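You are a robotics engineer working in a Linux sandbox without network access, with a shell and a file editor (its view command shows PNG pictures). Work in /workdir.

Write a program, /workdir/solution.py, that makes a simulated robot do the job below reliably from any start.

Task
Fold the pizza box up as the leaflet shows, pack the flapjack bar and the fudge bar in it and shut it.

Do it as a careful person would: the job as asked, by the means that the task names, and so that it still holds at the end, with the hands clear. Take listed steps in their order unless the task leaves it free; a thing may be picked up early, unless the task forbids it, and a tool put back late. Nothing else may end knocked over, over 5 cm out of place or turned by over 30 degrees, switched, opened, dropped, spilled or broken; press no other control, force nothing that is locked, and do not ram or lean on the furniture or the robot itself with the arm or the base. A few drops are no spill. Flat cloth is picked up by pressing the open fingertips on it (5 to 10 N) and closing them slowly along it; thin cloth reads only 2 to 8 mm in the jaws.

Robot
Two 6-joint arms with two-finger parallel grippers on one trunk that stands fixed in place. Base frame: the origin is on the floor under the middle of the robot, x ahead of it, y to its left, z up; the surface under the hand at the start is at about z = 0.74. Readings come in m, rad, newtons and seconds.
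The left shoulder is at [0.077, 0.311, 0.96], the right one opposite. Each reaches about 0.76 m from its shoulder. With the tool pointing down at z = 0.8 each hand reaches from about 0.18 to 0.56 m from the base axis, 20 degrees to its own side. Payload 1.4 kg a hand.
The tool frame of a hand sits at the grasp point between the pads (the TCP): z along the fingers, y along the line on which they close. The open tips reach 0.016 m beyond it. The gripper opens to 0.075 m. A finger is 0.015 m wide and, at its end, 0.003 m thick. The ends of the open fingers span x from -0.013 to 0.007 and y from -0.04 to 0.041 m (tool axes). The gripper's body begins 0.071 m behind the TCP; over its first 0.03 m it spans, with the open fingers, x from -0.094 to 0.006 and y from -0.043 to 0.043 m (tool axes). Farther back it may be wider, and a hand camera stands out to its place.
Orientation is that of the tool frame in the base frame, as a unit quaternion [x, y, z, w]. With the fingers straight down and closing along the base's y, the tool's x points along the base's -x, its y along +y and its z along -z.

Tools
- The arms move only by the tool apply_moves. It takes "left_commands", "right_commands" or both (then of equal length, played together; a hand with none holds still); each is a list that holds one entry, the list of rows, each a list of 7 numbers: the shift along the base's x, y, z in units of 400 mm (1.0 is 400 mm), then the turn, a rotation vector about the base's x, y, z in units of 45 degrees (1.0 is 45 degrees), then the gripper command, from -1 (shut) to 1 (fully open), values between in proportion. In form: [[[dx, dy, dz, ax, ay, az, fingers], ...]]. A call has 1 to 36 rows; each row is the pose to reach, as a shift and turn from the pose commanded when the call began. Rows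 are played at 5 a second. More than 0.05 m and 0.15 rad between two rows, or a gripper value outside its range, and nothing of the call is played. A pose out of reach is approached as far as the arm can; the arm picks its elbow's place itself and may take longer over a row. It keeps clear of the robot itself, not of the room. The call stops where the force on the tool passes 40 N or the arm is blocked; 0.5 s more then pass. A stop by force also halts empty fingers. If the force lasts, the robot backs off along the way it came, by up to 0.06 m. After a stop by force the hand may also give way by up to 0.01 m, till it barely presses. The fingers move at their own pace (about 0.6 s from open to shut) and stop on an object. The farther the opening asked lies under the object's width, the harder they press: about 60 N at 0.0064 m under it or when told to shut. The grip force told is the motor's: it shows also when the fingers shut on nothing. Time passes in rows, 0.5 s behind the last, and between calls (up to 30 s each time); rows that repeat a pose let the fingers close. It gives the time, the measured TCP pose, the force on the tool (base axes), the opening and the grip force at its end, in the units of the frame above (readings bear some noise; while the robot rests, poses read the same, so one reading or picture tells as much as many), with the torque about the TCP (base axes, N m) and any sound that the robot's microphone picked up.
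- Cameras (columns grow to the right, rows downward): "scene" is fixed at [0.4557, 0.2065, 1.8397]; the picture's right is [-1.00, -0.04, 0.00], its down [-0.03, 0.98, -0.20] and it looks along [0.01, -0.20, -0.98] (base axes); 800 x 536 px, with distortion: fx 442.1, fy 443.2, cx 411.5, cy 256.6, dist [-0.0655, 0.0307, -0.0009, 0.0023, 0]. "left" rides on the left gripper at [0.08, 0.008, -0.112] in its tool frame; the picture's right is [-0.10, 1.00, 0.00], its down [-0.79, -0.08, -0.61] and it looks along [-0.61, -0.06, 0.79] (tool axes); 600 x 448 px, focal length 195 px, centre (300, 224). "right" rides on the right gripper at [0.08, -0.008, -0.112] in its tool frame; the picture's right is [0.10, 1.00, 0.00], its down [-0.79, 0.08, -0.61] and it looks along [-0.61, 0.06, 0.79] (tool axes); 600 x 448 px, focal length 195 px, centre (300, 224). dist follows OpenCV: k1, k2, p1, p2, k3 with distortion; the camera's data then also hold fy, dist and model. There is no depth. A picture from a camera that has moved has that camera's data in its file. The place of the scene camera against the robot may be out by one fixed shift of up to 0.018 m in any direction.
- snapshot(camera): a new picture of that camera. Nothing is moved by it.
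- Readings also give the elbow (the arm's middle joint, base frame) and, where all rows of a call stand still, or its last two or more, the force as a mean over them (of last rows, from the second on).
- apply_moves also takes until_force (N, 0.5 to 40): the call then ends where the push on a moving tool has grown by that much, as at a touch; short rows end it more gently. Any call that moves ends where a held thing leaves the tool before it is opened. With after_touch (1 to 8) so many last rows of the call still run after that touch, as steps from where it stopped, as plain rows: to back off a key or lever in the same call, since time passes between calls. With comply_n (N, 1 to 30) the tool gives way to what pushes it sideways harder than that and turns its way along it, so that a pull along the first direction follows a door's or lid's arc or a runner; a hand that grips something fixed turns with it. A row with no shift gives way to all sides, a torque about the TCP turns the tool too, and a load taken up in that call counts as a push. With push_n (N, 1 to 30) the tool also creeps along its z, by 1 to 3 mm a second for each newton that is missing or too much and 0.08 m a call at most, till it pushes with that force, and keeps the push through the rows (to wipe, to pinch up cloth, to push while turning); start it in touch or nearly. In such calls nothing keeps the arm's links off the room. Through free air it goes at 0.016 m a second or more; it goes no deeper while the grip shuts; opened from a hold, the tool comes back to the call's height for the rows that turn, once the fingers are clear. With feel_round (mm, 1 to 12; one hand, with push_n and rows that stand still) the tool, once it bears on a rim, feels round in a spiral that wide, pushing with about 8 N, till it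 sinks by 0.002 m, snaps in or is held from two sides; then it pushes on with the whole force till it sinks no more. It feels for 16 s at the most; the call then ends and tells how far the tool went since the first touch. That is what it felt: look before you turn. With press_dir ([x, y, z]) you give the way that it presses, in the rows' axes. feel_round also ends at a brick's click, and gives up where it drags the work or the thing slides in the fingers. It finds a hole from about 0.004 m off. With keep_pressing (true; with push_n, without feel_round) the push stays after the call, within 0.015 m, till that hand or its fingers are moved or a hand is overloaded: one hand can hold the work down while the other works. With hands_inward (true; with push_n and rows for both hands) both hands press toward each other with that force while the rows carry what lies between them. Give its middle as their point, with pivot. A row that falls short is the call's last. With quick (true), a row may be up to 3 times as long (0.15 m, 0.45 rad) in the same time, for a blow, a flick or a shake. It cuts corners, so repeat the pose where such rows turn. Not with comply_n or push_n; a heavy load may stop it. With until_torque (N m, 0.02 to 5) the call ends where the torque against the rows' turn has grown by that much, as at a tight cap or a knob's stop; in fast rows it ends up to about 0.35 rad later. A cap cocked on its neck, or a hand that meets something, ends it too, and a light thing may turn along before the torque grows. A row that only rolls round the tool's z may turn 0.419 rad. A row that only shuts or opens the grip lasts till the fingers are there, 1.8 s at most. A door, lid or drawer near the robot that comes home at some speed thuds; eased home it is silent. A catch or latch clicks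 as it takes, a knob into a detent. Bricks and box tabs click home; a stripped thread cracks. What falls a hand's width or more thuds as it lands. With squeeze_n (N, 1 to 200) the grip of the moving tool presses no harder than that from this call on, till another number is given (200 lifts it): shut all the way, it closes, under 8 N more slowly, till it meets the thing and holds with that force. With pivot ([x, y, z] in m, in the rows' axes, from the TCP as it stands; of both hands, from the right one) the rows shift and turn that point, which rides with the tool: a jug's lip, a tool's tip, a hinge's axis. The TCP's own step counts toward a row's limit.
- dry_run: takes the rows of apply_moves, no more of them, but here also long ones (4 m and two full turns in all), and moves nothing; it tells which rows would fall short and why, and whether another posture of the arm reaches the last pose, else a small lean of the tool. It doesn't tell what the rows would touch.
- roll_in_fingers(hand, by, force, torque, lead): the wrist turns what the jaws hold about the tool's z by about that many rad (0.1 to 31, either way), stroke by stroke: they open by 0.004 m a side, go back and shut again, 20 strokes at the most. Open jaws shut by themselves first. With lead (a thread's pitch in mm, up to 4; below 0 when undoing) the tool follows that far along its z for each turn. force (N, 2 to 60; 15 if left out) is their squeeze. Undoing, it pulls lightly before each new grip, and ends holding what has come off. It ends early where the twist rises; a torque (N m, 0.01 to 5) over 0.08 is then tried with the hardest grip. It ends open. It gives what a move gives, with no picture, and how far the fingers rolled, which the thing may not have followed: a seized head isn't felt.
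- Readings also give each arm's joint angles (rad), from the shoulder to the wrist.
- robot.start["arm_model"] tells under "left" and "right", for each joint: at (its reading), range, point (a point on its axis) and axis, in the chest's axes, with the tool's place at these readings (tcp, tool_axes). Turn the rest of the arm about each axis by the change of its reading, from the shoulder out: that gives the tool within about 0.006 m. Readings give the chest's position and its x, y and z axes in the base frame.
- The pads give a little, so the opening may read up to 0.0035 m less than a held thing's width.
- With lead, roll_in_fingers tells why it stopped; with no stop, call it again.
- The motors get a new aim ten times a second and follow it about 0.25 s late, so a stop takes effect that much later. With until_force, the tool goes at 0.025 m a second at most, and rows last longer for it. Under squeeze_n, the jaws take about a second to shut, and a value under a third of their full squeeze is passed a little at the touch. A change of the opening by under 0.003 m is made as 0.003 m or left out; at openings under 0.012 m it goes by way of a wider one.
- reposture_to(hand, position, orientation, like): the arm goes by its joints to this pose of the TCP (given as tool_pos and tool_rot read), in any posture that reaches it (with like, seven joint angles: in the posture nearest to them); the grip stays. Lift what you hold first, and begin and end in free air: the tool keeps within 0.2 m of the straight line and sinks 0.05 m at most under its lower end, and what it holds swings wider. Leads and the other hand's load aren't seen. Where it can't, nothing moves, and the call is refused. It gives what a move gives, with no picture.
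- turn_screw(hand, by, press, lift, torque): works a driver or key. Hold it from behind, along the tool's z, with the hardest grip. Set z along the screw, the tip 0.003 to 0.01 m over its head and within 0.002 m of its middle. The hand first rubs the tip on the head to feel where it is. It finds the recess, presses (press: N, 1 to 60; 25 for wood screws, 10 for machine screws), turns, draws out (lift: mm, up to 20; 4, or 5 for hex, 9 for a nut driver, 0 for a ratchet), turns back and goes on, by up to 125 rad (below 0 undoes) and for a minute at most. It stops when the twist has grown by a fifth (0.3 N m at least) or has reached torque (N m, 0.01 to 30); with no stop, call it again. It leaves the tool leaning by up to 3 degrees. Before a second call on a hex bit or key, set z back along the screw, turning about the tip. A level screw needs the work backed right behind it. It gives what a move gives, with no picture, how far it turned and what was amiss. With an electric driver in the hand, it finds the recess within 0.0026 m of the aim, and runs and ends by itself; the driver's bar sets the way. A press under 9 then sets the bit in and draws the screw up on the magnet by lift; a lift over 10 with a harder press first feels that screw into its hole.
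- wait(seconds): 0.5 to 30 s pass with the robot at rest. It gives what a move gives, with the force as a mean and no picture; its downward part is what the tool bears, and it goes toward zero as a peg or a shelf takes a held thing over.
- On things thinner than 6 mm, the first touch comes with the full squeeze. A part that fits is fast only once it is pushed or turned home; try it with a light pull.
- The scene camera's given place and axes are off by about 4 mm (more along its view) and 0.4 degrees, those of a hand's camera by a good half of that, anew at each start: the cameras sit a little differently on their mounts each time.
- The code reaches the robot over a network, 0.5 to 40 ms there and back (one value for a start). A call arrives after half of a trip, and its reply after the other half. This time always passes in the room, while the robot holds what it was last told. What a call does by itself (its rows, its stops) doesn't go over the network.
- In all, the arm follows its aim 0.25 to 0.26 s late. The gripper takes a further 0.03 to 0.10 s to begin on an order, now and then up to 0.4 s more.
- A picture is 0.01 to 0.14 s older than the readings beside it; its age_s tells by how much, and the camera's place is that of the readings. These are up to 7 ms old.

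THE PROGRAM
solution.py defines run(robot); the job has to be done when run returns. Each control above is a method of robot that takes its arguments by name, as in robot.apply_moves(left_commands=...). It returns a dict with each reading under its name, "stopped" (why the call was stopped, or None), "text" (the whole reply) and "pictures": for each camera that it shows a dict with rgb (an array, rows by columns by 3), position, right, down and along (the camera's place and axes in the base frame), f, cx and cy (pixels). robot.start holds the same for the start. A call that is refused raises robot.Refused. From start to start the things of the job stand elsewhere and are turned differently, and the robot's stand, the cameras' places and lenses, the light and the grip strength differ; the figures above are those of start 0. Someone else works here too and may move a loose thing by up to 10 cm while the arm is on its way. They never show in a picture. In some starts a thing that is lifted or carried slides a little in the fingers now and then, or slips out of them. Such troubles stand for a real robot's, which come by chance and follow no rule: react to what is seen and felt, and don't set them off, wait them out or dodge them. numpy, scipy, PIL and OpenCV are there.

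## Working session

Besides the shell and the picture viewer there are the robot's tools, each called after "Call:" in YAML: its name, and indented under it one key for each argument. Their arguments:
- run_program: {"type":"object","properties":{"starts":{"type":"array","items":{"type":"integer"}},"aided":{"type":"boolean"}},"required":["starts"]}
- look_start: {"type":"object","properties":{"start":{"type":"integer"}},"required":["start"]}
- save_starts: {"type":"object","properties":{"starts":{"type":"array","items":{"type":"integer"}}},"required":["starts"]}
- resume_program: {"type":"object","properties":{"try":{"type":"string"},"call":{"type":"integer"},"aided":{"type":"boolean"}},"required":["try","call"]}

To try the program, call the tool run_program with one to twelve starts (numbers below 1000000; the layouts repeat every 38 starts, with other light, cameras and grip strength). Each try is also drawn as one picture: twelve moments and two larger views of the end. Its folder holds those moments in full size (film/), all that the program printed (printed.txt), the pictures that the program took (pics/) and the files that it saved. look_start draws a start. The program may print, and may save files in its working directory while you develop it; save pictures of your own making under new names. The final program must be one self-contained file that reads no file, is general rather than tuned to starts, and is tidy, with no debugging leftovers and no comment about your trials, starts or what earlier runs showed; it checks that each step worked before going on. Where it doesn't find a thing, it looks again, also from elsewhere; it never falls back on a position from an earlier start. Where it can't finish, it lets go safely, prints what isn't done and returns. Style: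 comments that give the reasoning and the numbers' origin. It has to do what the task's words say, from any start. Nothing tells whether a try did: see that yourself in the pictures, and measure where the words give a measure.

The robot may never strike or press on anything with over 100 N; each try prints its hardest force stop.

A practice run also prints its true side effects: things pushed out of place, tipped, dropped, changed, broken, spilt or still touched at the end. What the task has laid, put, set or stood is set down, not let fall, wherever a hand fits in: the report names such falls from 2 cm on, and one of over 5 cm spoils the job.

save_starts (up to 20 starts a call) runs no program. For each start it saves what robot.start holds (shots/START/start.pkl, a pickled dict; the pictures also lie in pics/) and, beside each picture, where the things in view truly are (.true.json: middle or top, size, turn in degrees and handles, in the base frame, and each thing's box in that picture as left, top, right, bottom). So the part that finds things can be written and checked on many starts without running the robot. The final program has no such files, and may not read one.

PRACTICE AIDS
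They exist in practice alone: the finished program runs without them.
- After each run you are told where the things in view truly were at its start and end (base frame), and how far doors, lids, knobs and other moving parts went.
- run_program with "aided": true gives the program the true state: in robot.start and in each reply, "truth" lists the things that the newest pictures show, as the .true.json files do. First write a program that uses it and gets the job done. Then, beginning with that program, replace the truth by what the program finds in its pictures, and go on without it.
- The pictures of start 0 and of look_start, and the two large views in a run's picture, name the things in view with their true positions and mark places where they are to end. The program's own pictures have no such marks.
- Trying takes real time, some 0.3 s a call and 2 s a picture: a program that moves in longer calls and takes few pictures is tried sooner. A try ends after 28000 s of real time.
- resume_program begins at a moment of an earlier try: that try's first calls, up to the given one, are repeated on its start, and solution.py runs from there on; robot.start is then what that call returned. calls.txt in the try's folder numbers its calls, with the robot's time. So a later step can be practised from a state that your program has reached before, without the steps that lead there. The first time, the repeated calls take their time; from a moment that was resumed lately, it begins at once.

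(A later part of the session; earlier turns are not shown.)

View /workdir/view/a.jpg

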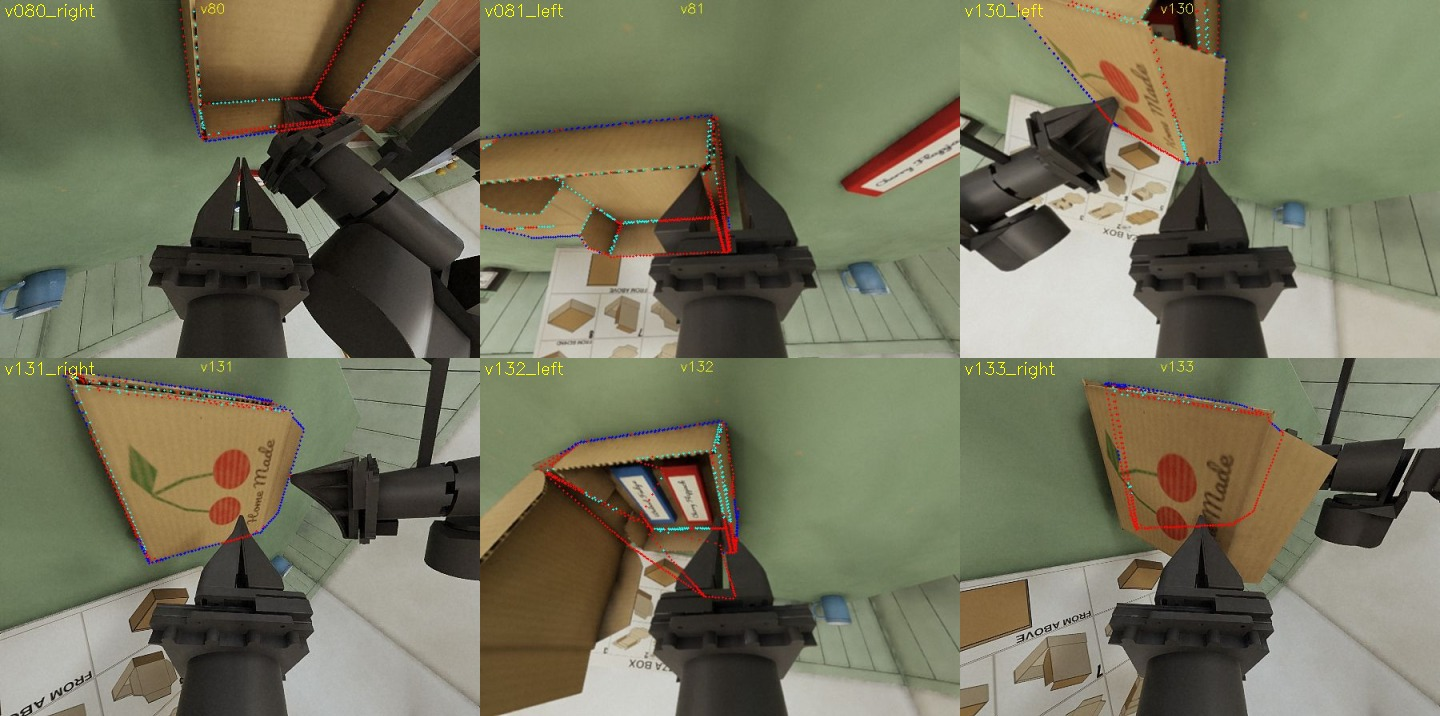

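```bash
cd /workdir; ls; wc -l src/*.py dev/dbg.py; ls runs | tail -5; cat dev/mk.sh
```

```text
dev
pics
runs
shots
solution.py
src
start0
view
  124 src/a_base.py
   61 src/b_box.py
  136 src/c_see.py
  132 src/c_tour.py
   77 src/d_est.py
   67 src/d_room.py
  131 src/e_move.py
   87 src/e_watch.py
  284 src/f_fold.py
   78 src/g_place.py
   88 src/h_lid.py
   95 src/i_bars.py
   75 src/j_job.py
   94 dev/dbg.py
 1529 total
060_start26
061_start26
062_start26
063_start0
063_start26
cd /workdir; cat src/[a-y]_*.py dev/dbg.py dev/e.py > solution.py; python3 -c "import ast;ast.parse(open('solution.py').read())"
```

```bash
cd /workdir; cat src/a_base.py src/b_box.py
```

```text
import copy
import re
from collections import Counter, namedtuple

import numpy as np
import cv2
from scipy.spatial.distance import cdist
from scipy.spatial.transform import Rotation

X, Y, Z = np.eye(3)
TABLE = 740.0


def turn(vec):
    """Rotation matrix of a rotation vector in radians."""
    return cv2.Rodrigues(np.array(vec, float))[0]


def rot(axis, degrees):
    return turn(np.asarray(axis, float) * np.radians(degrees))


def rotvec(R):
    return Rotation.from_matrix(R).as_rotvec()


def unit(v):
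    return np.asarray(v, float) / (np.linalg.norm(v) + 1e-12)


def cross(a, b):
    return np.array([a[1] * b[2] - a[2] * b[1], a[2] * b[0] - a[0] * b[2], a[0] * b[1] - a[1] * b[0]])


def heading(degrees):
    return np.array([np.cos(np.radians(degrees)), np.sin(np.radians(degrees)), 0.0])


def azimuth(v):
    return np.degrees(np.arctan2(v[1], v[0]))


def wrap(degrees):
    return (degrees + 180) % 360 - 180


def ramp(x, a, b):
    t = np.clip((x - a) / (b - a), 0, 1)
    return t * t * (3 - 2 * t)


# ---------------------------------------------------------------- the arms
# Link lengths and joint ranges are those of robot.start["arm_model"].
HANDS = ('left', 'right')
SIDE = {'left': 1, 'right': -1}
UPPER, FORE, FORE_BEND, WRIST = 264.0, 252.3, 0.2401, 73.7
TOOL = np.array([44.0, 0.0, 166.6])
Q_LOW = np.array([-2.58, -1.536, 0.40, -1.536, 0.035, -2.059])
Q_HIGH = np.array([2.58, 2.059, 3.054, 1.536, 3.107, 2.059])
TIP = np.array([4.0, 0.0, 16.0])
OPEN = 75.0


def shoulder(hand):
    return np.array([60.0, 300.0 * SIDE[hand], 960.0])


def forward(hand, q):
    """TCP, tool axes, and a point on and the axis of each joint."""
    s = -SIDE[hand]
    out = np.array([np.cos(s * q[0]), np.sin(s * q[0]), 0.0])
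    side = np.array([-out[1], out[0], 0.0])

    def link(a):
        return np.sin(a) * out + np.cos(a) * Z

    p0 = shoulder(hand)
    p1 = p0 + 20 * out
    p2 = p1 + UPPER * link(q[1])
    p3 = p2 + FORE * link(q[1] + q[2] - FORE_BEND)
    a = q[1] + q[2] + q[3]
    p4 = p3 + WRIST * link(a)
    x0 = link(a + np.pi / 2)
    b, c = s * (q[4] - np.pi / 2), s * q[5]
    z = np.cos(b) * link(a) - np.sin(b) * side
    y0 = np.cos(b) * side + np.sin(b) * link(a)
    R = np.array([np.cos(c) * x0 + np.sin(c) * y0, np.cos(c) * y0 - np.sin(c) * x0, z]).T
    return p4 + R @ TOOL, R, np.array([p0, p1, p2, p3, p4, p4]), np.array([s * Z, side, side, side, s * x0, s * z])


def inverse(hand, p, R):
    """Joint angles for a TCP pose, elbow up; out of reach, the elbow comes out straight."""
    s = -SIDE[hand]
    w = p - R @ TOOL - shoulder(hand)
    az = np.arctan2(w[1], w[0])
    out = np.array([np.cos(az), np.sin(az), 0.0])
    z = R[:, 2]
    b = np.arcsin(np.clip(z[1] * out[0] - z[0] * out[1], -1, 1))
    a = np.arctan2(z @ out, z[2]) % (2 * np.pi)
    r, h = np.hypot(w[0], w[1]) - 20 - WRIST * np.sin(a), w[2] - WRIST * np.cos(a)
    e = np.arccos(np.clip((r * r + h * h - UPPER ** 2 - FORE ** 2) / (2 * UPPER * FORE), -1, 1))
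    q1 = np.arctan2(r, h) - np.arctan2(FORE * np.sin(e), UPPER + FORE * np.cos(e))
    x0 = np.cos(a) * out - np.sin(a) * Z
    c = np.arctan2(R[:, 0] @ cross(z, x0), R[:, 0] @ x0)
    return np.array([s * az, q1, e + FORE_BEND, a - q1 - e - FORE_BEND, np.pi / 2 - s * b, s * c])


def joint_margin(q):
    return float(np.minimum(q - Q_LOW, Q_HIGH - q).min())


def weight_torque(points, axes, R):
    """Torque (N m) of the links' weight on joints 2 to 5, from rough link masses."""
    torque = np.zeros(6)
    for kg, at, n in ((1.3, (points[1] + points[2]) / 2, 2), (1.0, (points[2] + points[3]) / 2, 3),
                      (0.45, points[4], 4), (0.9, points[4] + 70 * R[:, 2], 5)):
        d = at - points[:n]
        torque[:n] -= 9.81e-3 * kg * (axes[:n, 0] * d[:, 1] - axes[:n, 1] * d[:, 0])
    return torque[1:5]


def pointing(az, tilt=0.0, roll=0.0):
    """Tool axes: fingers leaning `tilt` degrees from straight down toward azimuth `az`, then rolled."""
    return rot(Z, az) @ rot(Y, -tilt) @ np.diag([-1.0, 1.0, -1.0]) @ rot(Z, -roll)
THICK=2.6
def mirror(poly): return [(u,-v) for u,v in poly][::-1]
def sym(half): return half+mirror(half)
_side=[(88.2,86.6),(88.2,139.6),(-88.2,139.6),(-88.2,86.6)]
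_ear=[(88.2,89.5),(148.2,89.5),(148.2,127),(129.5,137),(88.2,137)]
_bear=[(-u,v) for u,v in _ear][::-1]
_wing=[(-150,82),(-153,93),(-163,105),(-180,119),(-199,127.3),(-294,127.3),(-309,82)]
# name: parent, point on hinge, direction away from parent, outline
PANELS={
 'base':(None,(0,0),(1,0),sym([(91.6,86.6),(-91.6,86.6)])),
 'front':('base',(91.6,0),(1,0),sym([(144.6,87),(91.6,87)])),
 'top':('front',(144.6,0),(1,0),sym([(151.5,83.5),(144.6,83.5)])),
 'inner':('top',(151.5,0),(1,0),sym([(203.8,81),(151.5,83.5)])),
 'back':('base',(-91.6,0),(-1,0),sym([(-91.6,87),(-144.6,87)])),
 'lid':('back',(-144.6,0),(-1,0),sym([(-144.6,82),(-317.6,82)])),
 'flap':('lid',(-317.6,0),(-1,0),sym([(-317.6,77),(-362.5,64.5)])),
}
for _n,_f,_s in(('+',list,1),('-',mirror,-1)):
    PANELS['side'+_n]=('base',(0,86.6*_s),(0,_s),_f(_side))
    PANELS['fear'+_n]=('side'+_n,(88.2,0),(1,0),_f(_ear))
    PANELS['bear'+_n]=('side'+_n,(-88.2,0),(-1,0),_f(_bear))
    PANELS['wing'+_n]=('lid',(0,82*_s),(0,_s),_f(_wing))
NAMES=list(PANELS); HINGES=NAMES[1:]
def frames(ang):
    "pose of each panel in box frame (mm); flat coordinates have z=0 in the card's middle"
    F={'base':(np.eye(3),np.array([0,0,THICK/2]))}
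    for n in HINGES:
        par,p,d,_=PANELS[n]; a=np.radians(ang.get(n,0)); c,s=np.cos(a),np.sin(a)
        d=np.array([*d,0.]); z=np.array([0,0,1.]); p=np.array([*p,0.])
        R=np.eye(3)+(c-1)*(np.outer(d,d)+np.outer(z,z))+s*(np.outer(z,d)-np.outer(d,z))
        Rp,tp=F[par]; F[n]=(Rp@R,tp+Rp@(p-R@p))
    return F
def _samples(step=5.):
    out=[]
    for i,n in enumerate(NAMES):
        P=np.array(PANELS[n][3],float)
        for a,b in zip(P,np.roll(P,-1,0)):
            L=np.linalg.norm(b-a); t=(b-a)/L; k=max(1,int(L/step))
            for s in (np.arange(k)+0.5)/k: out.append([i,*(a+(b-a)*s),t[0],t[1]])
    return np.array(out)
SAMP=_samples()
POLY=[np.array(PANELS[n][3],float) for n in NAMES]
def cam_of(pic):
    return np.array(pic['position'],float),_ortho(np.c_[pic['right'],pic['down'],pic['along']])
def _ortho(R):
    U,_,V=np.linalg.svd(R); return U@V
def pix(pic,d):
    z=np.maximum(d[...,2],1e-6); x=d[...,0]/z; y=d[...,1]/z
    if 'dist' in pic:
        k1,k2,p1,p2,k3=pic['dist']; r2=np.minimum(x*x+y*y,2); k=1+k1*r2+k2*r2*r2+k3*r2**3
        x,y=x*k+2*p1*x*y+p2*(r2+2*x*x),y*k+p1*(r2+2*y*y)+2*p2*x*y
    return np.stack([pic['f']*x+pic['cx']-0.5,pic.get('fy',pic['f'])*y+pic['cy']-0.5],-1)
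def hits(F,o,D):
    "ray parameter at which rays o+t*D meet each panel (inf: miss)"
    out=np.full((len(NAMES),len(D)),np.inf)
    for i,n in enumerate(NAMES):
        R,t=F[n]; ol=(o-t)@R; Dl=D@R; s=-ol[2]/np.where(abs(Dl[:,2])<1e-9,1e-9,Dl[:,2])
        q=ol[:2]+s[:,None]*Dl[:,:2]; P=POLY[i]; E=np.roll(P,-1,0)-P
        ins=((q[:,None,1]-P[:,1])*E[:,0]-(q[:,None,0]-P[:,0])*E[:,1]>=0).all(1)&(s>0)
        out[i,ins]=s[ins]
    return out
```

```bash
cd /workdir; cat src/c_see.py src/c_tour.py
```

```text
ANC=np.zeros((len(NAMES),len(HINGES)))
for _i,_n in enumerate(NAMES):
    while PANELS[_n][0]: ANC[_i,HINGES.index(_n)]=1; _n=PANELS[_n][0]
def bil(im,q):
    return cv2.remap(im,q[...,0].astype(np.float32),q[...,1].astype(np.float32),cv2.INTER_LINEAR,borderMode=cv2.BORDER_REPLICATE)
class View:
    def __init__(s,pic,hue=25.):
        s.pic=pic; p,s.R=cam_of(pic); s.p=p*1000
        im=cv2.GaussianBlur(pic['rgb'].astype(np.float32),(0,0),0.7)+4
        a=np.log(im[...,0]/im[...,1]); b=np.log(im[...,1]/im[...,2])
        s.h,s.sat,s.val=np.degrees(np.arctan2(a,b)),np.hypot(a,b),im.max(-1); s.sethue(hue)
        s.lum=np.log(im[...,:2].mean(-1)+6)
    def sethue(s,hue):
        s.hue=hue; d=s.h-hue
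        s.card=(ramp(d,-34,-10)*ramp(-d,-27,-13)*ramp(s.sat,0.14,0.28)*ramp(s.val,45,80)).astype(np.float32)
        s.grey=(1-ramp(s.sat,0.12,0.2)*ramp(s.val,45,75)).astype(np.float32)
    def px(s,P): return pix(s.pic,(P-s.p)@s.R)
    def inside(s,q,m=2):
        H,W=s.card.shape; return (q[...,0]>m)&(q[...,0]<W-1-m)&(q[...,1]>m)&(q[...,1]<H-1-m)
class State:
    def __init__(s,c,R,ang=None): s.c=np.array(c,float); s.R=np.array(R); s.ang={n:0. for n in HINGES}; s.ang.update(ang or {})
    def copy(s): return State(s.c,s.R,s.ang)
    def frames(s): return {n:(s.R@R,s.c+s.R@t) for n,(R,t) in frames(s.ang).items()}
def outline(st,vw,F=None):
    "edge samples that show in this view"
    F=F or st.frames(); idx=SAMP[:,0].astype(int)
    Rs=np.array([F[n][0] for n in NAMES])[idx]; ts=np.array([F[n][1] for n in NAMES])[idx]
    P=ts+Rs[:,:,0]*SAMP[:,1:2]+Rs[:,:,1]*SAMP[:,2:3]; Tn=Rs[:,:,0]*SAMP[:,3:4]+Rs[:,:,1]*SAMP[:,4:5]
    N=Rs[:,:,2]; O=np.cross(Tn,N); D=P-vw.p; dist=np.linalg.norm(D,axis=1)
    M=np.cross(Tn,D); M/=np.linalg.norm(M,axis=1)[:,None]+1e-9; M*=np.where((M*O).sum(1)<0,-1,1)[:,None]
    ok=(D@vw.R[:,2]>0.25*dist)&vw.inside(vw.px(P))
    P,Tn,N,O,D,dist,M,idx=(x[ok] for x in(P,Tn,N,O,D,dist,M,idx))
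    H=hits(F,vw.p,D-0.6*O); H[idx,np.arange(len(idx))]=np.inf
    ok=H.min(0)>1-4/dist
    E=P+N*np.sign((N*M).sum(1))[:,None]*THICK/2
    gap=np.maximum(3.5,3*dist/vw.pic['f'])
    Hb=hits(F,vw.p,E+M*gap[:,None]-vw.p); behind=Hb.min(0); bi=Hb.argmin(0)
    Nb=np.array([F[n][0][:,2] for n in NAMES])[bi]
    sil=~np.isfinite(behind)
    ok&=sil|(abs((Nb*N).sum(1))<0.9)|((behind-1)*dist>25)
    E,Tn,M,idx,sil=(x[ok] for x in(E,Tn,M,idx,sil))
    q=vw.px(E); t=vw.px(E+Tn*0.5)-q; tl=np.linalg.norm(t,axis=1); t/=tl[:,None]+1e-9
    n=np.c_[t[:,1],-t[:,0]]; n*=np.sign(((vw.px(E+M*0.5)-q)*n).sum(1))[:,None]
    return E,q,t,n,idx,sil,tl*2
def _ridges(step=6.):
    out=[]
    def add(panel,a,b,flat):
        a,b=np.array(a,float),np.array(b,float); L=np.linalg.norm(b-a); k=max(1,int(L/step))
        for s in (np.arange(k)+0.5)/k: out.append((NAMES.index(panel),*(a+(b-a)*s),*((b-a)/L),flat))
    for s,n in((1,'+'),(-1,'-')):
        add('base',(85.6,32*s),(85.6,62*s),('front',))
        add('base',(-85,86.6*s),(85,86.6*s),('side'+n,)); add('lid',(-305,82*s),(-155,82*s),('wing'+n,))
        add('front',(95,88.3*s),(142,88.3*s),('front','side'+n,'fear'+n)); add('back',(-95,88.3*s),(-142,88.3*s),('back','side'+n,'bear'+n))
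        add('side'+n,(88.2,92*s),(88.2,134*s),('fear'+n,)); add('side'+n,(-88.2,92*s),(-88.2,134*s),('bear'+n,))
    add('base',(-91.6,-82),(-91.6,82),('back',)); add('back',(-144.6,-78),(-144.6,78),('lid',)); add('lid',(-317.6,-73),(-317.6,73),('flap',))
    return np.array([o[:5] for o in out]),np.array([[n in o[5] for n in HINGES] for o in out])
RIDGE,RFLAT=_ridges()
def creases(st,vw,F):
    ok=~(RFLAT&(abs(np.array([st.ang[n] for n in HINGES]))>8)).any(1); S=RIDGE[ok]; idx=S[:,0].astype(int)
    Rs=np.array([F[n][0] for n in NAMES])[idx]; ts=np.array([F[n][1] for n in NAMES])[idx]
    P=ts+Rs[:,:,0]*S[:,1:2]+Rs[:,:,1]*S[:,2:3]+Rs[:,:,2]*THICK/2; Tn=Rs[:,:,0]*S[:,3:4]+Rs[:,:,1]*S[:,4:5]
    D=P-vw.p; dist=np.linalg.norm(D,axis=1)
    ok=(D@vw.R[:,2]>0.25*dist)&vw.inside(vw.px(P))&(-(D*Rs[:,:,2]).sum(1)>0.3*dist)&(dist<1.6*vw.pic['f'])
    ok[ok]=hits(F,vw.p,D[ok]).min(0)>0.999
    P,Tn,idx=P[ok],Tn[ok],idx[ok]
    q=vw.px(P); t=vw.px(P+Tn*0.5)-q; tl=np.linalg.norm(t,axis=1); t/=tl[:,None]+1e-9
    return P,q,t,np.c_[t[:,1],-t[:,0]],idx,np.zeros(len(q),bool),tl*2
def match_crease(vw,q,t,n,rng):
    s=np.arange(-rng-5,rng+6.); Q=q[:,None,None]+n[:,None,None]*s[None,:,None,None]+t[:,None,None]*np.arange(-4,5,2.)[None,None,:,None]
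    Q=Q.reshape(len(q),-1,2); get=lambda im:bil(im,Q).reshape(len(q),len(s),5).mean(2)
    C,L=get(vw.card),get(vw.lum); sh=lambda A,k:A[:,5+k:A.shape[1]-5+k]
    mid=(sh(L,-1)+2*sh(L,0)+sh(L,1))/4; a,b=(sh(L,-5)+sh(L,-4))/2-mid,(sh(L,5)+sh(L,4))/2-mid
    r=(a+b)/2*np.minimum(sh(C,-5),sh(C,5)); ss=s[5:-5]
    k=np.clip(r.argmax(1),1,len(ss)-2); i=np.arange(len(q)); both=np.minimum(a,b)[i,k]
    a,b,c=r[i,k-1],r[i,k],r[i,k+1]; den=a-2*b+c
    d=ss[k]+np.clip(np.where(den<-1e-6,0.5*(a-c)/np.minimum(den,-1e-6),0),-1,1)
    return d,(b>0.035)&(both>0.02)&(b>=a)&(b>=c)&vw.inside(q+n*d[:,None],6)
def measure(st,vw,F,rng):
    E,q,t,n,idx,sil,ppm=outline(st,vw,F)
    if len(q)<3: return None
    A=[E,q,n,idx,sil,ppm,*match(vw,q,t,n,sil,rng)]
    if rng<=12:
        E,q,t,n,idx,sil,ppm=creases(st,vw,F)
        if len(q): A=[np.concatenate(x) for x in zip(A,[E,q,n,idx,sil,ppm,*match_crease(vw,q,t,n,rng)])]
    return A
def match(vw,q,t,n,sil,rng):
    s=np.arange(-rng-3,rng+4.); Q=q[:,None,None]+n[:,None,None]*s[None,:,None,None]+t[:,None,None]*np.array([-1.5,0,1.5])[None,None,:,None]
    Q=Q.reshape(len(q),-1,2); get=lambda im:bil(im,Q).reshape(len(q),len(s),3).mean(2)
    C,L,G=get(vw.card),get(vw.lum),get(vw.grey)
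    sh=lambda A,k:A[:,3+k:A.shape[1]-3+k]
    step=(sh(C,-3)+2*sh(C,-2)+3*sh(C,-1)-3*sh(C,1)-2*sh(C,2)-sh(C,3))/6
    step*=1-np.maximum(sh(G,2),sh(G,3))*0.9
    inner=np.minimum(abs(sh(L,-2)+2*sh(L,-1)-2*sh(L,1)-sh(L,2))/3/0.15,3)**0.5*np.minimum(sh(C,-3),sh(C,3))*0.6
    r=np.where(sil[:,None],step,inner); ss=s[3:-3]
    k=np.clip((r*np.exp(-0.25*(ss/rng)**2)).argmax(1),1,len(ss)-2); i=np.arange(len(q))
    a,b,c=r[i,k-1],r[i,k],r[i,k+1]; den=a-2*b+c
    d=ss[k]+np.clip(np.where(den<-1e-6,0.5*(a-c)/np.minimum(den,-1e-6),0),-1,1)
    good=(b>np.where(sil,0.4,0.35))&vw.inside(q+n*d[:,None],4)&(b>=a)&(b>=c)
    return d,good
NB=6+len(HINGES)
def box_state(y): return State(y[:3],turn(y[3:6]),dict(zip(HINGES,np.degrees(y[6:NB]))))
def box_from(y): return State(y[:3],turn([y[3],y[4],0])@turn([0,0,y[5]]),dict(zip(HINGES,np.degrees(y[6:NB]))))
def fit(vw,y0,C,p0,R0,pivot,ranges,start=None):
    """y: box place, tilt and yaw, creases, camera shift and turn about the pivot; prior y0, C"""
    y=y0.copy() if start is None else start.copy(); L=np.linalg.cholesky(C+np.eye(len(y))*1e-12); A=np.eye(len(y)); share=count=miss=0
    for rng in ranges:
        st=box_from(y); dR=turn(y[NB+3:]); vw.R=dR@R0; vw.p=pivot+y[NB:NB+3]+dR@(p0-pivot)
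        F=st.frames(); M=measure(st,vw,F,rng)
        if M is None: break
        E,q,n,idx,sil,ppm,d,good=M; seen=bil(vw.grey,(q+n*2)[None])[0]<0.5
        count=int((good&(abs(d)<1.5)).sum()); share=(good&(abs(d)<1.5)&sil).sum()/max((sil&seen).sum(),1)
        miss=int((sil&seen&~(good&(abs(d)<2))).sum())
        if good.sum()<8: break
        E,q,n,idx,sil,d,ppm=(x[good] for x in(E,q,n,idx,sil,d,ppm))
        ax=np.array([F[k][0]@cross([*PANELS[k][2],0],Z) for k in HINGES]); pv=np.array([F[k][1]+F[k][0]@[*PANELS[k][1],0] for k in HINGES])
        g=np.stack([((vw.px(E+e*0.2)-q)*n).sum(1)*5 for e in np.eye(3)],1)
        J=np.c_[g,np.cross(E-st.c,g),(np.cross(ax[None],E[:,None]-pv[None])*g[:,None]).sum(2)*ANC[idx],-g,-np.cross(E-pivot-y[NB:NB+3],g)]@L
        w=np.where(sil,1,0.4)*np.clip(ppm*5/6,0.1,1)/(1.5**2+(0.7*np.linalg.norm(g,axis=1))**2)*min(1,6/rng)
        x0=np.linalg.solve(L,y-y0); x=np.zeros(len(y))
        for c in (1.0,0.7,0.5,0.4):
            ww=w/(1+((d-J@x)/max(c*rng,1.2))**2)**2; A=J.T@(J*ww[:,None])+np.eye(len(y))
            x=np.linalg.solve(A,J.T@(ww*d)-x0)
        y=y+L@x
    dR=turn(y[NB+3:]); vw.R=dR@R0; vw.p=pivot+y[NB:NB+3]+dR@(p0-pivot)
    vw.count,vw.share,vw.miss=count,share,miss; vw.score=count-0.5*miss-0.7*np.sum(np.linalg.solve(L,y-y0)**2)
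    return y,L@np.linalg.inv(A)@L.T
def scan(vw,y,i,mean,sd):
    """The angle of crease i that fits the picture best, the rest being as in y, and how far off other angles lie that fit about as well."""
    angles=np.arange(max(mean-2.8*sd,-1.0),min(mean+2.8*sd,2.4),0.045); scores=-1.25*((angles-mean)/sd)**2; y=y.copy()
    for k,y[i] in enumerate(angles):
        E,q,t,n,idx,sil,ppm=outline(box_from(y),vw)
        if len(q)<3: continue
        d,good=match(vw,q,t,n,sil,3); hit=good&(abs(d)<2); shows=hit|(bil(vw.grey,(q+n*2)[None])[0]<0.5)
        scores[k]+=(np.where(sil,np.where(hit,1,-1),np.where(hit,0.7,-0.4))*np.clip(ppm*5/6,0.1,1))[shows].sum()
    best=angles[scores.argmax()]; w=np.exp((scores-scores.max())/2.5)
    return best,np.sqrt(w@(angles-best)**2/w.sum())
# ---------------------------------------------------------------- finding things in the scene picture
CELL = 4.0
MAP_X, MAP_Y = np.arange(-100, 1000, CELL), np.arange(-800, 600, CELL)
BARS = ('flapjack', 'fudge')
BAR = np.array([110.0, 48.0, 17.0])
SHEET = np.array([420.0, 135.0, 265.0])


def band(vw, hue, half, sat):
    """How surely each pixel has this hue (degrees, in View's sense) and at least this saturation."""
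    return (ramp(-abs(wrap(vw.h - hue)), -half - 6, -half + 6) * ramp(vw.sat, 0.7 * sat, 1.2 * sat) * ramp(vw.val, 35, 60)).astype(np.float32)


def colours(vw):
    return {'table': band(vw, vw.hue - 58, 32, 0.16), 'floor': band(vw, vw.hue + 34, 15, 0.33) * (1 - ramp(vw.sat, 0.8, 1.0)).astype(np.float32),
            'flapjack': band(vw, 82, 14, 0.85), 'fudge': band(vw, -130, 22, 0.38),
            'white': ((1 - ramp(vw.sat, 0.13, 0.2)) * ramp(vw.val, 105, 140)).astype(np.float32)}


def lookup(vw, image, P):
    """The image's values at points of the room; 0 outside the picture."""
    flat = P.reshape(-1, P.shape[-2], 3)
    q = vw.px(flat)
    return (bil(image, q) * (vw.inside(q) & ((flat - vw.p) @ vw.R[:, 2] > 30))).reshape(P.shape[:-1]).astype(np.float32)


def from_above(vw, image, z=TABLE):
    x, y = np.meshgrid(MAP_X, MAP_Y, indexing='ij')
    return lookup(vw, image, np.stack([x, y, 0 * x + z], -1))


def stencil(polygons, yaw, half):
    out = np.zeros((2 * half + 1, 2 * half + 1), np.uint8)
    for P in polygons:
        q = (np.asarray(P) @ rot(Z, yaw)[:2, :2].T / CELL + half)[:, ::-1]
        cv2.fillPoly(out, [np.round(q * 16).astype(np.int32)], 1, shift=4)
    return out.astype(np.float32)


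def best_place(score_at, yaws):
    best = (-np.inf,)
    for yaw in yaws:
        s = score_at(yaw)
        i, j = np.unravel_index(s.argmax(), s.shape)
        best = max(best, (float(s[i, j]), MAP_X[i], MAP_Y[j], float(yaw)))
    return best


def correlate(image, kernel):
    return cv2.filter2D(image, -1, kernel, borderType=cv2.BORDER_CONSTANT)


def find_box(vw, st, yaws):
    """Share of the box that shows, and its place and heading: card inside the outline that it has from this camera, none around it."""
    C = colours(vw)
    card, bare = from_above(vw, vw.card), from_above(vw, np.maximum(C['table'], C['floor']))

    def score(yaw):
        F = State(st.c, rot(Z, yaw), st.ang).frames()
        corners = [F[n][1] + P @ F[n][0][:, :2].T - vw.p for n, P in zip(NAMES, POLY)]
        inner = stencil([(vw.p + P * (TABLE - vw.p[2]) / P[:, 2:] - st.c)[:, :2] for P in corners], 0, 110)
        rim = cv2.dilate(inner, np.ones((9, 9), np.uint8)) - inner
        return (correlate(card - 2 * bare, inner) - correlate(card, rim)) / inner.sum()

    rough = best_place(score, yaws)
    return best_place(score, rough[3] + np.arange(-6, 7, 1.5))


def rectangle(a, b):
    return [[(a / 2, b / 2), (-a / 2, b / 2), (-a / 2, -b / 2), (a / 2, -b / 2)]]


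def find_bar(vw, name):
    """A bar shows as a frame of its own colour round a white label."""
    C = colours(vw)
    own, white = (from_above(vw, C[k], TABLE + 13) for k in (name, 'white'))

    def score(yaw):
        label, whole, wider = (stencil(rectangle(BAR[0] + a, BAR[1] + b), yaw, 20) for a, b in ((-26, -18), (0, 0), (30, 30)))
        frame = whole - label
        return np.minimum(correlate(own, (2 * frame - label - 0.7 * (wider - whole)) / frame.sum()) / 2,
                          correlate(white, label / label.sum()) + 0.5)

    rough = best_place(score, np.arange(0, 180, 10))
    return best_place(score, rough[3] + np.arange(-8, 9, 2))


def find_edge(views):
    """The table's near edge as (heading of its inward normal, distance from the origin): table beyond, floor before."""
    table, floor = (np.max([from_above(vw, colours(vw)[k]) for vw in views], axis=0) for k in ('table', 'floor'))
    x, y = np.meshgrid(MAP_X, MAP_Y, indexing='ij')
    near = (np.hypot(x - 300, y) < 600)
    best = (-np.inf,)
    for az in np.arange(-90, 90, 0.5):
        n = heading(az)
        k = ((x * n[0] + y * n[1])[near] / 2 + 500).astype(int)
        a, b = (np.convolve(np.bincount(k, m[near], 1100), np.ones(20))[:1100] for m in (table, floor))
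        s = np.minimum(a[20:] - a[:-20], 2 * (b[:-20] - b[20:]))
        best = max(best, (float(s.max()), float(az), (s.argmax() + 1 - 500) * 2.0))
    return best


def find_leaflet(vw):
    """Middle of the sheet's foot and the heading in which it leans back: white within its outline, none outside."""
    C = colours(vw)
    image = cv2.GaussianBlur(C['white'] - C['table'] - 0.3 * vw.card, (0, 0), 1.0)
    a, b = np.linspace(-0.47, 0.47, 14), np.linspace(0.04, 0.96, 8)

    def outline_points(m):
        s, t = m / SHEET[0], m / 297
        return np.r_[np.c_[a, 0 * a - t], np.c_[0 * b + 0.5 + s, b], np.c_[0 * b - 0.5 - s, b]]

    def score(poses, m):
        def at(ab):
            back = np.c_[np.cos(np.radians(poses[:, 2])), np.sin(np.radians(poses[:, 2]))][:, None]
            xy = poses[:, None, :2] + back * ab[:, 1:] * SHEET[1] + back[..., ::-1] * [-1, 1] * ab[:, :1] * SHEET[0]
            return lookup(vw, image, np.dstack([xy, 0 * xy[..., 0] + TABLE + ab[:, 1] * SHEET[2]]))
        return (at(outline_points(-m)) - at(outline_points(m))).mean(1) + 0.5 * at(outline_points(-60)).mean(1)

    def grid(*ranges):
        return np.stack(np.meshgrid(*ranges), -1).reshape(-1, 3)

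    poses = grid(np.arange(250, 900, 25.), np.arange(-650, 400, 25.), np.arange(-100, 60, 8.))
    found = []
    for pose in poses[np.argsort(-score(poses, 25))[:12]]:
        for step, m in ((6, 12), (2, 5)):
            r = np.arange(-3, 4.) * step
            near = pose + grid(r, r, r / 4)
            s = score(near, m)
            pose = near[s.argmax()]
        found.append((float(s.max()), *pose))
    return max(found)
```

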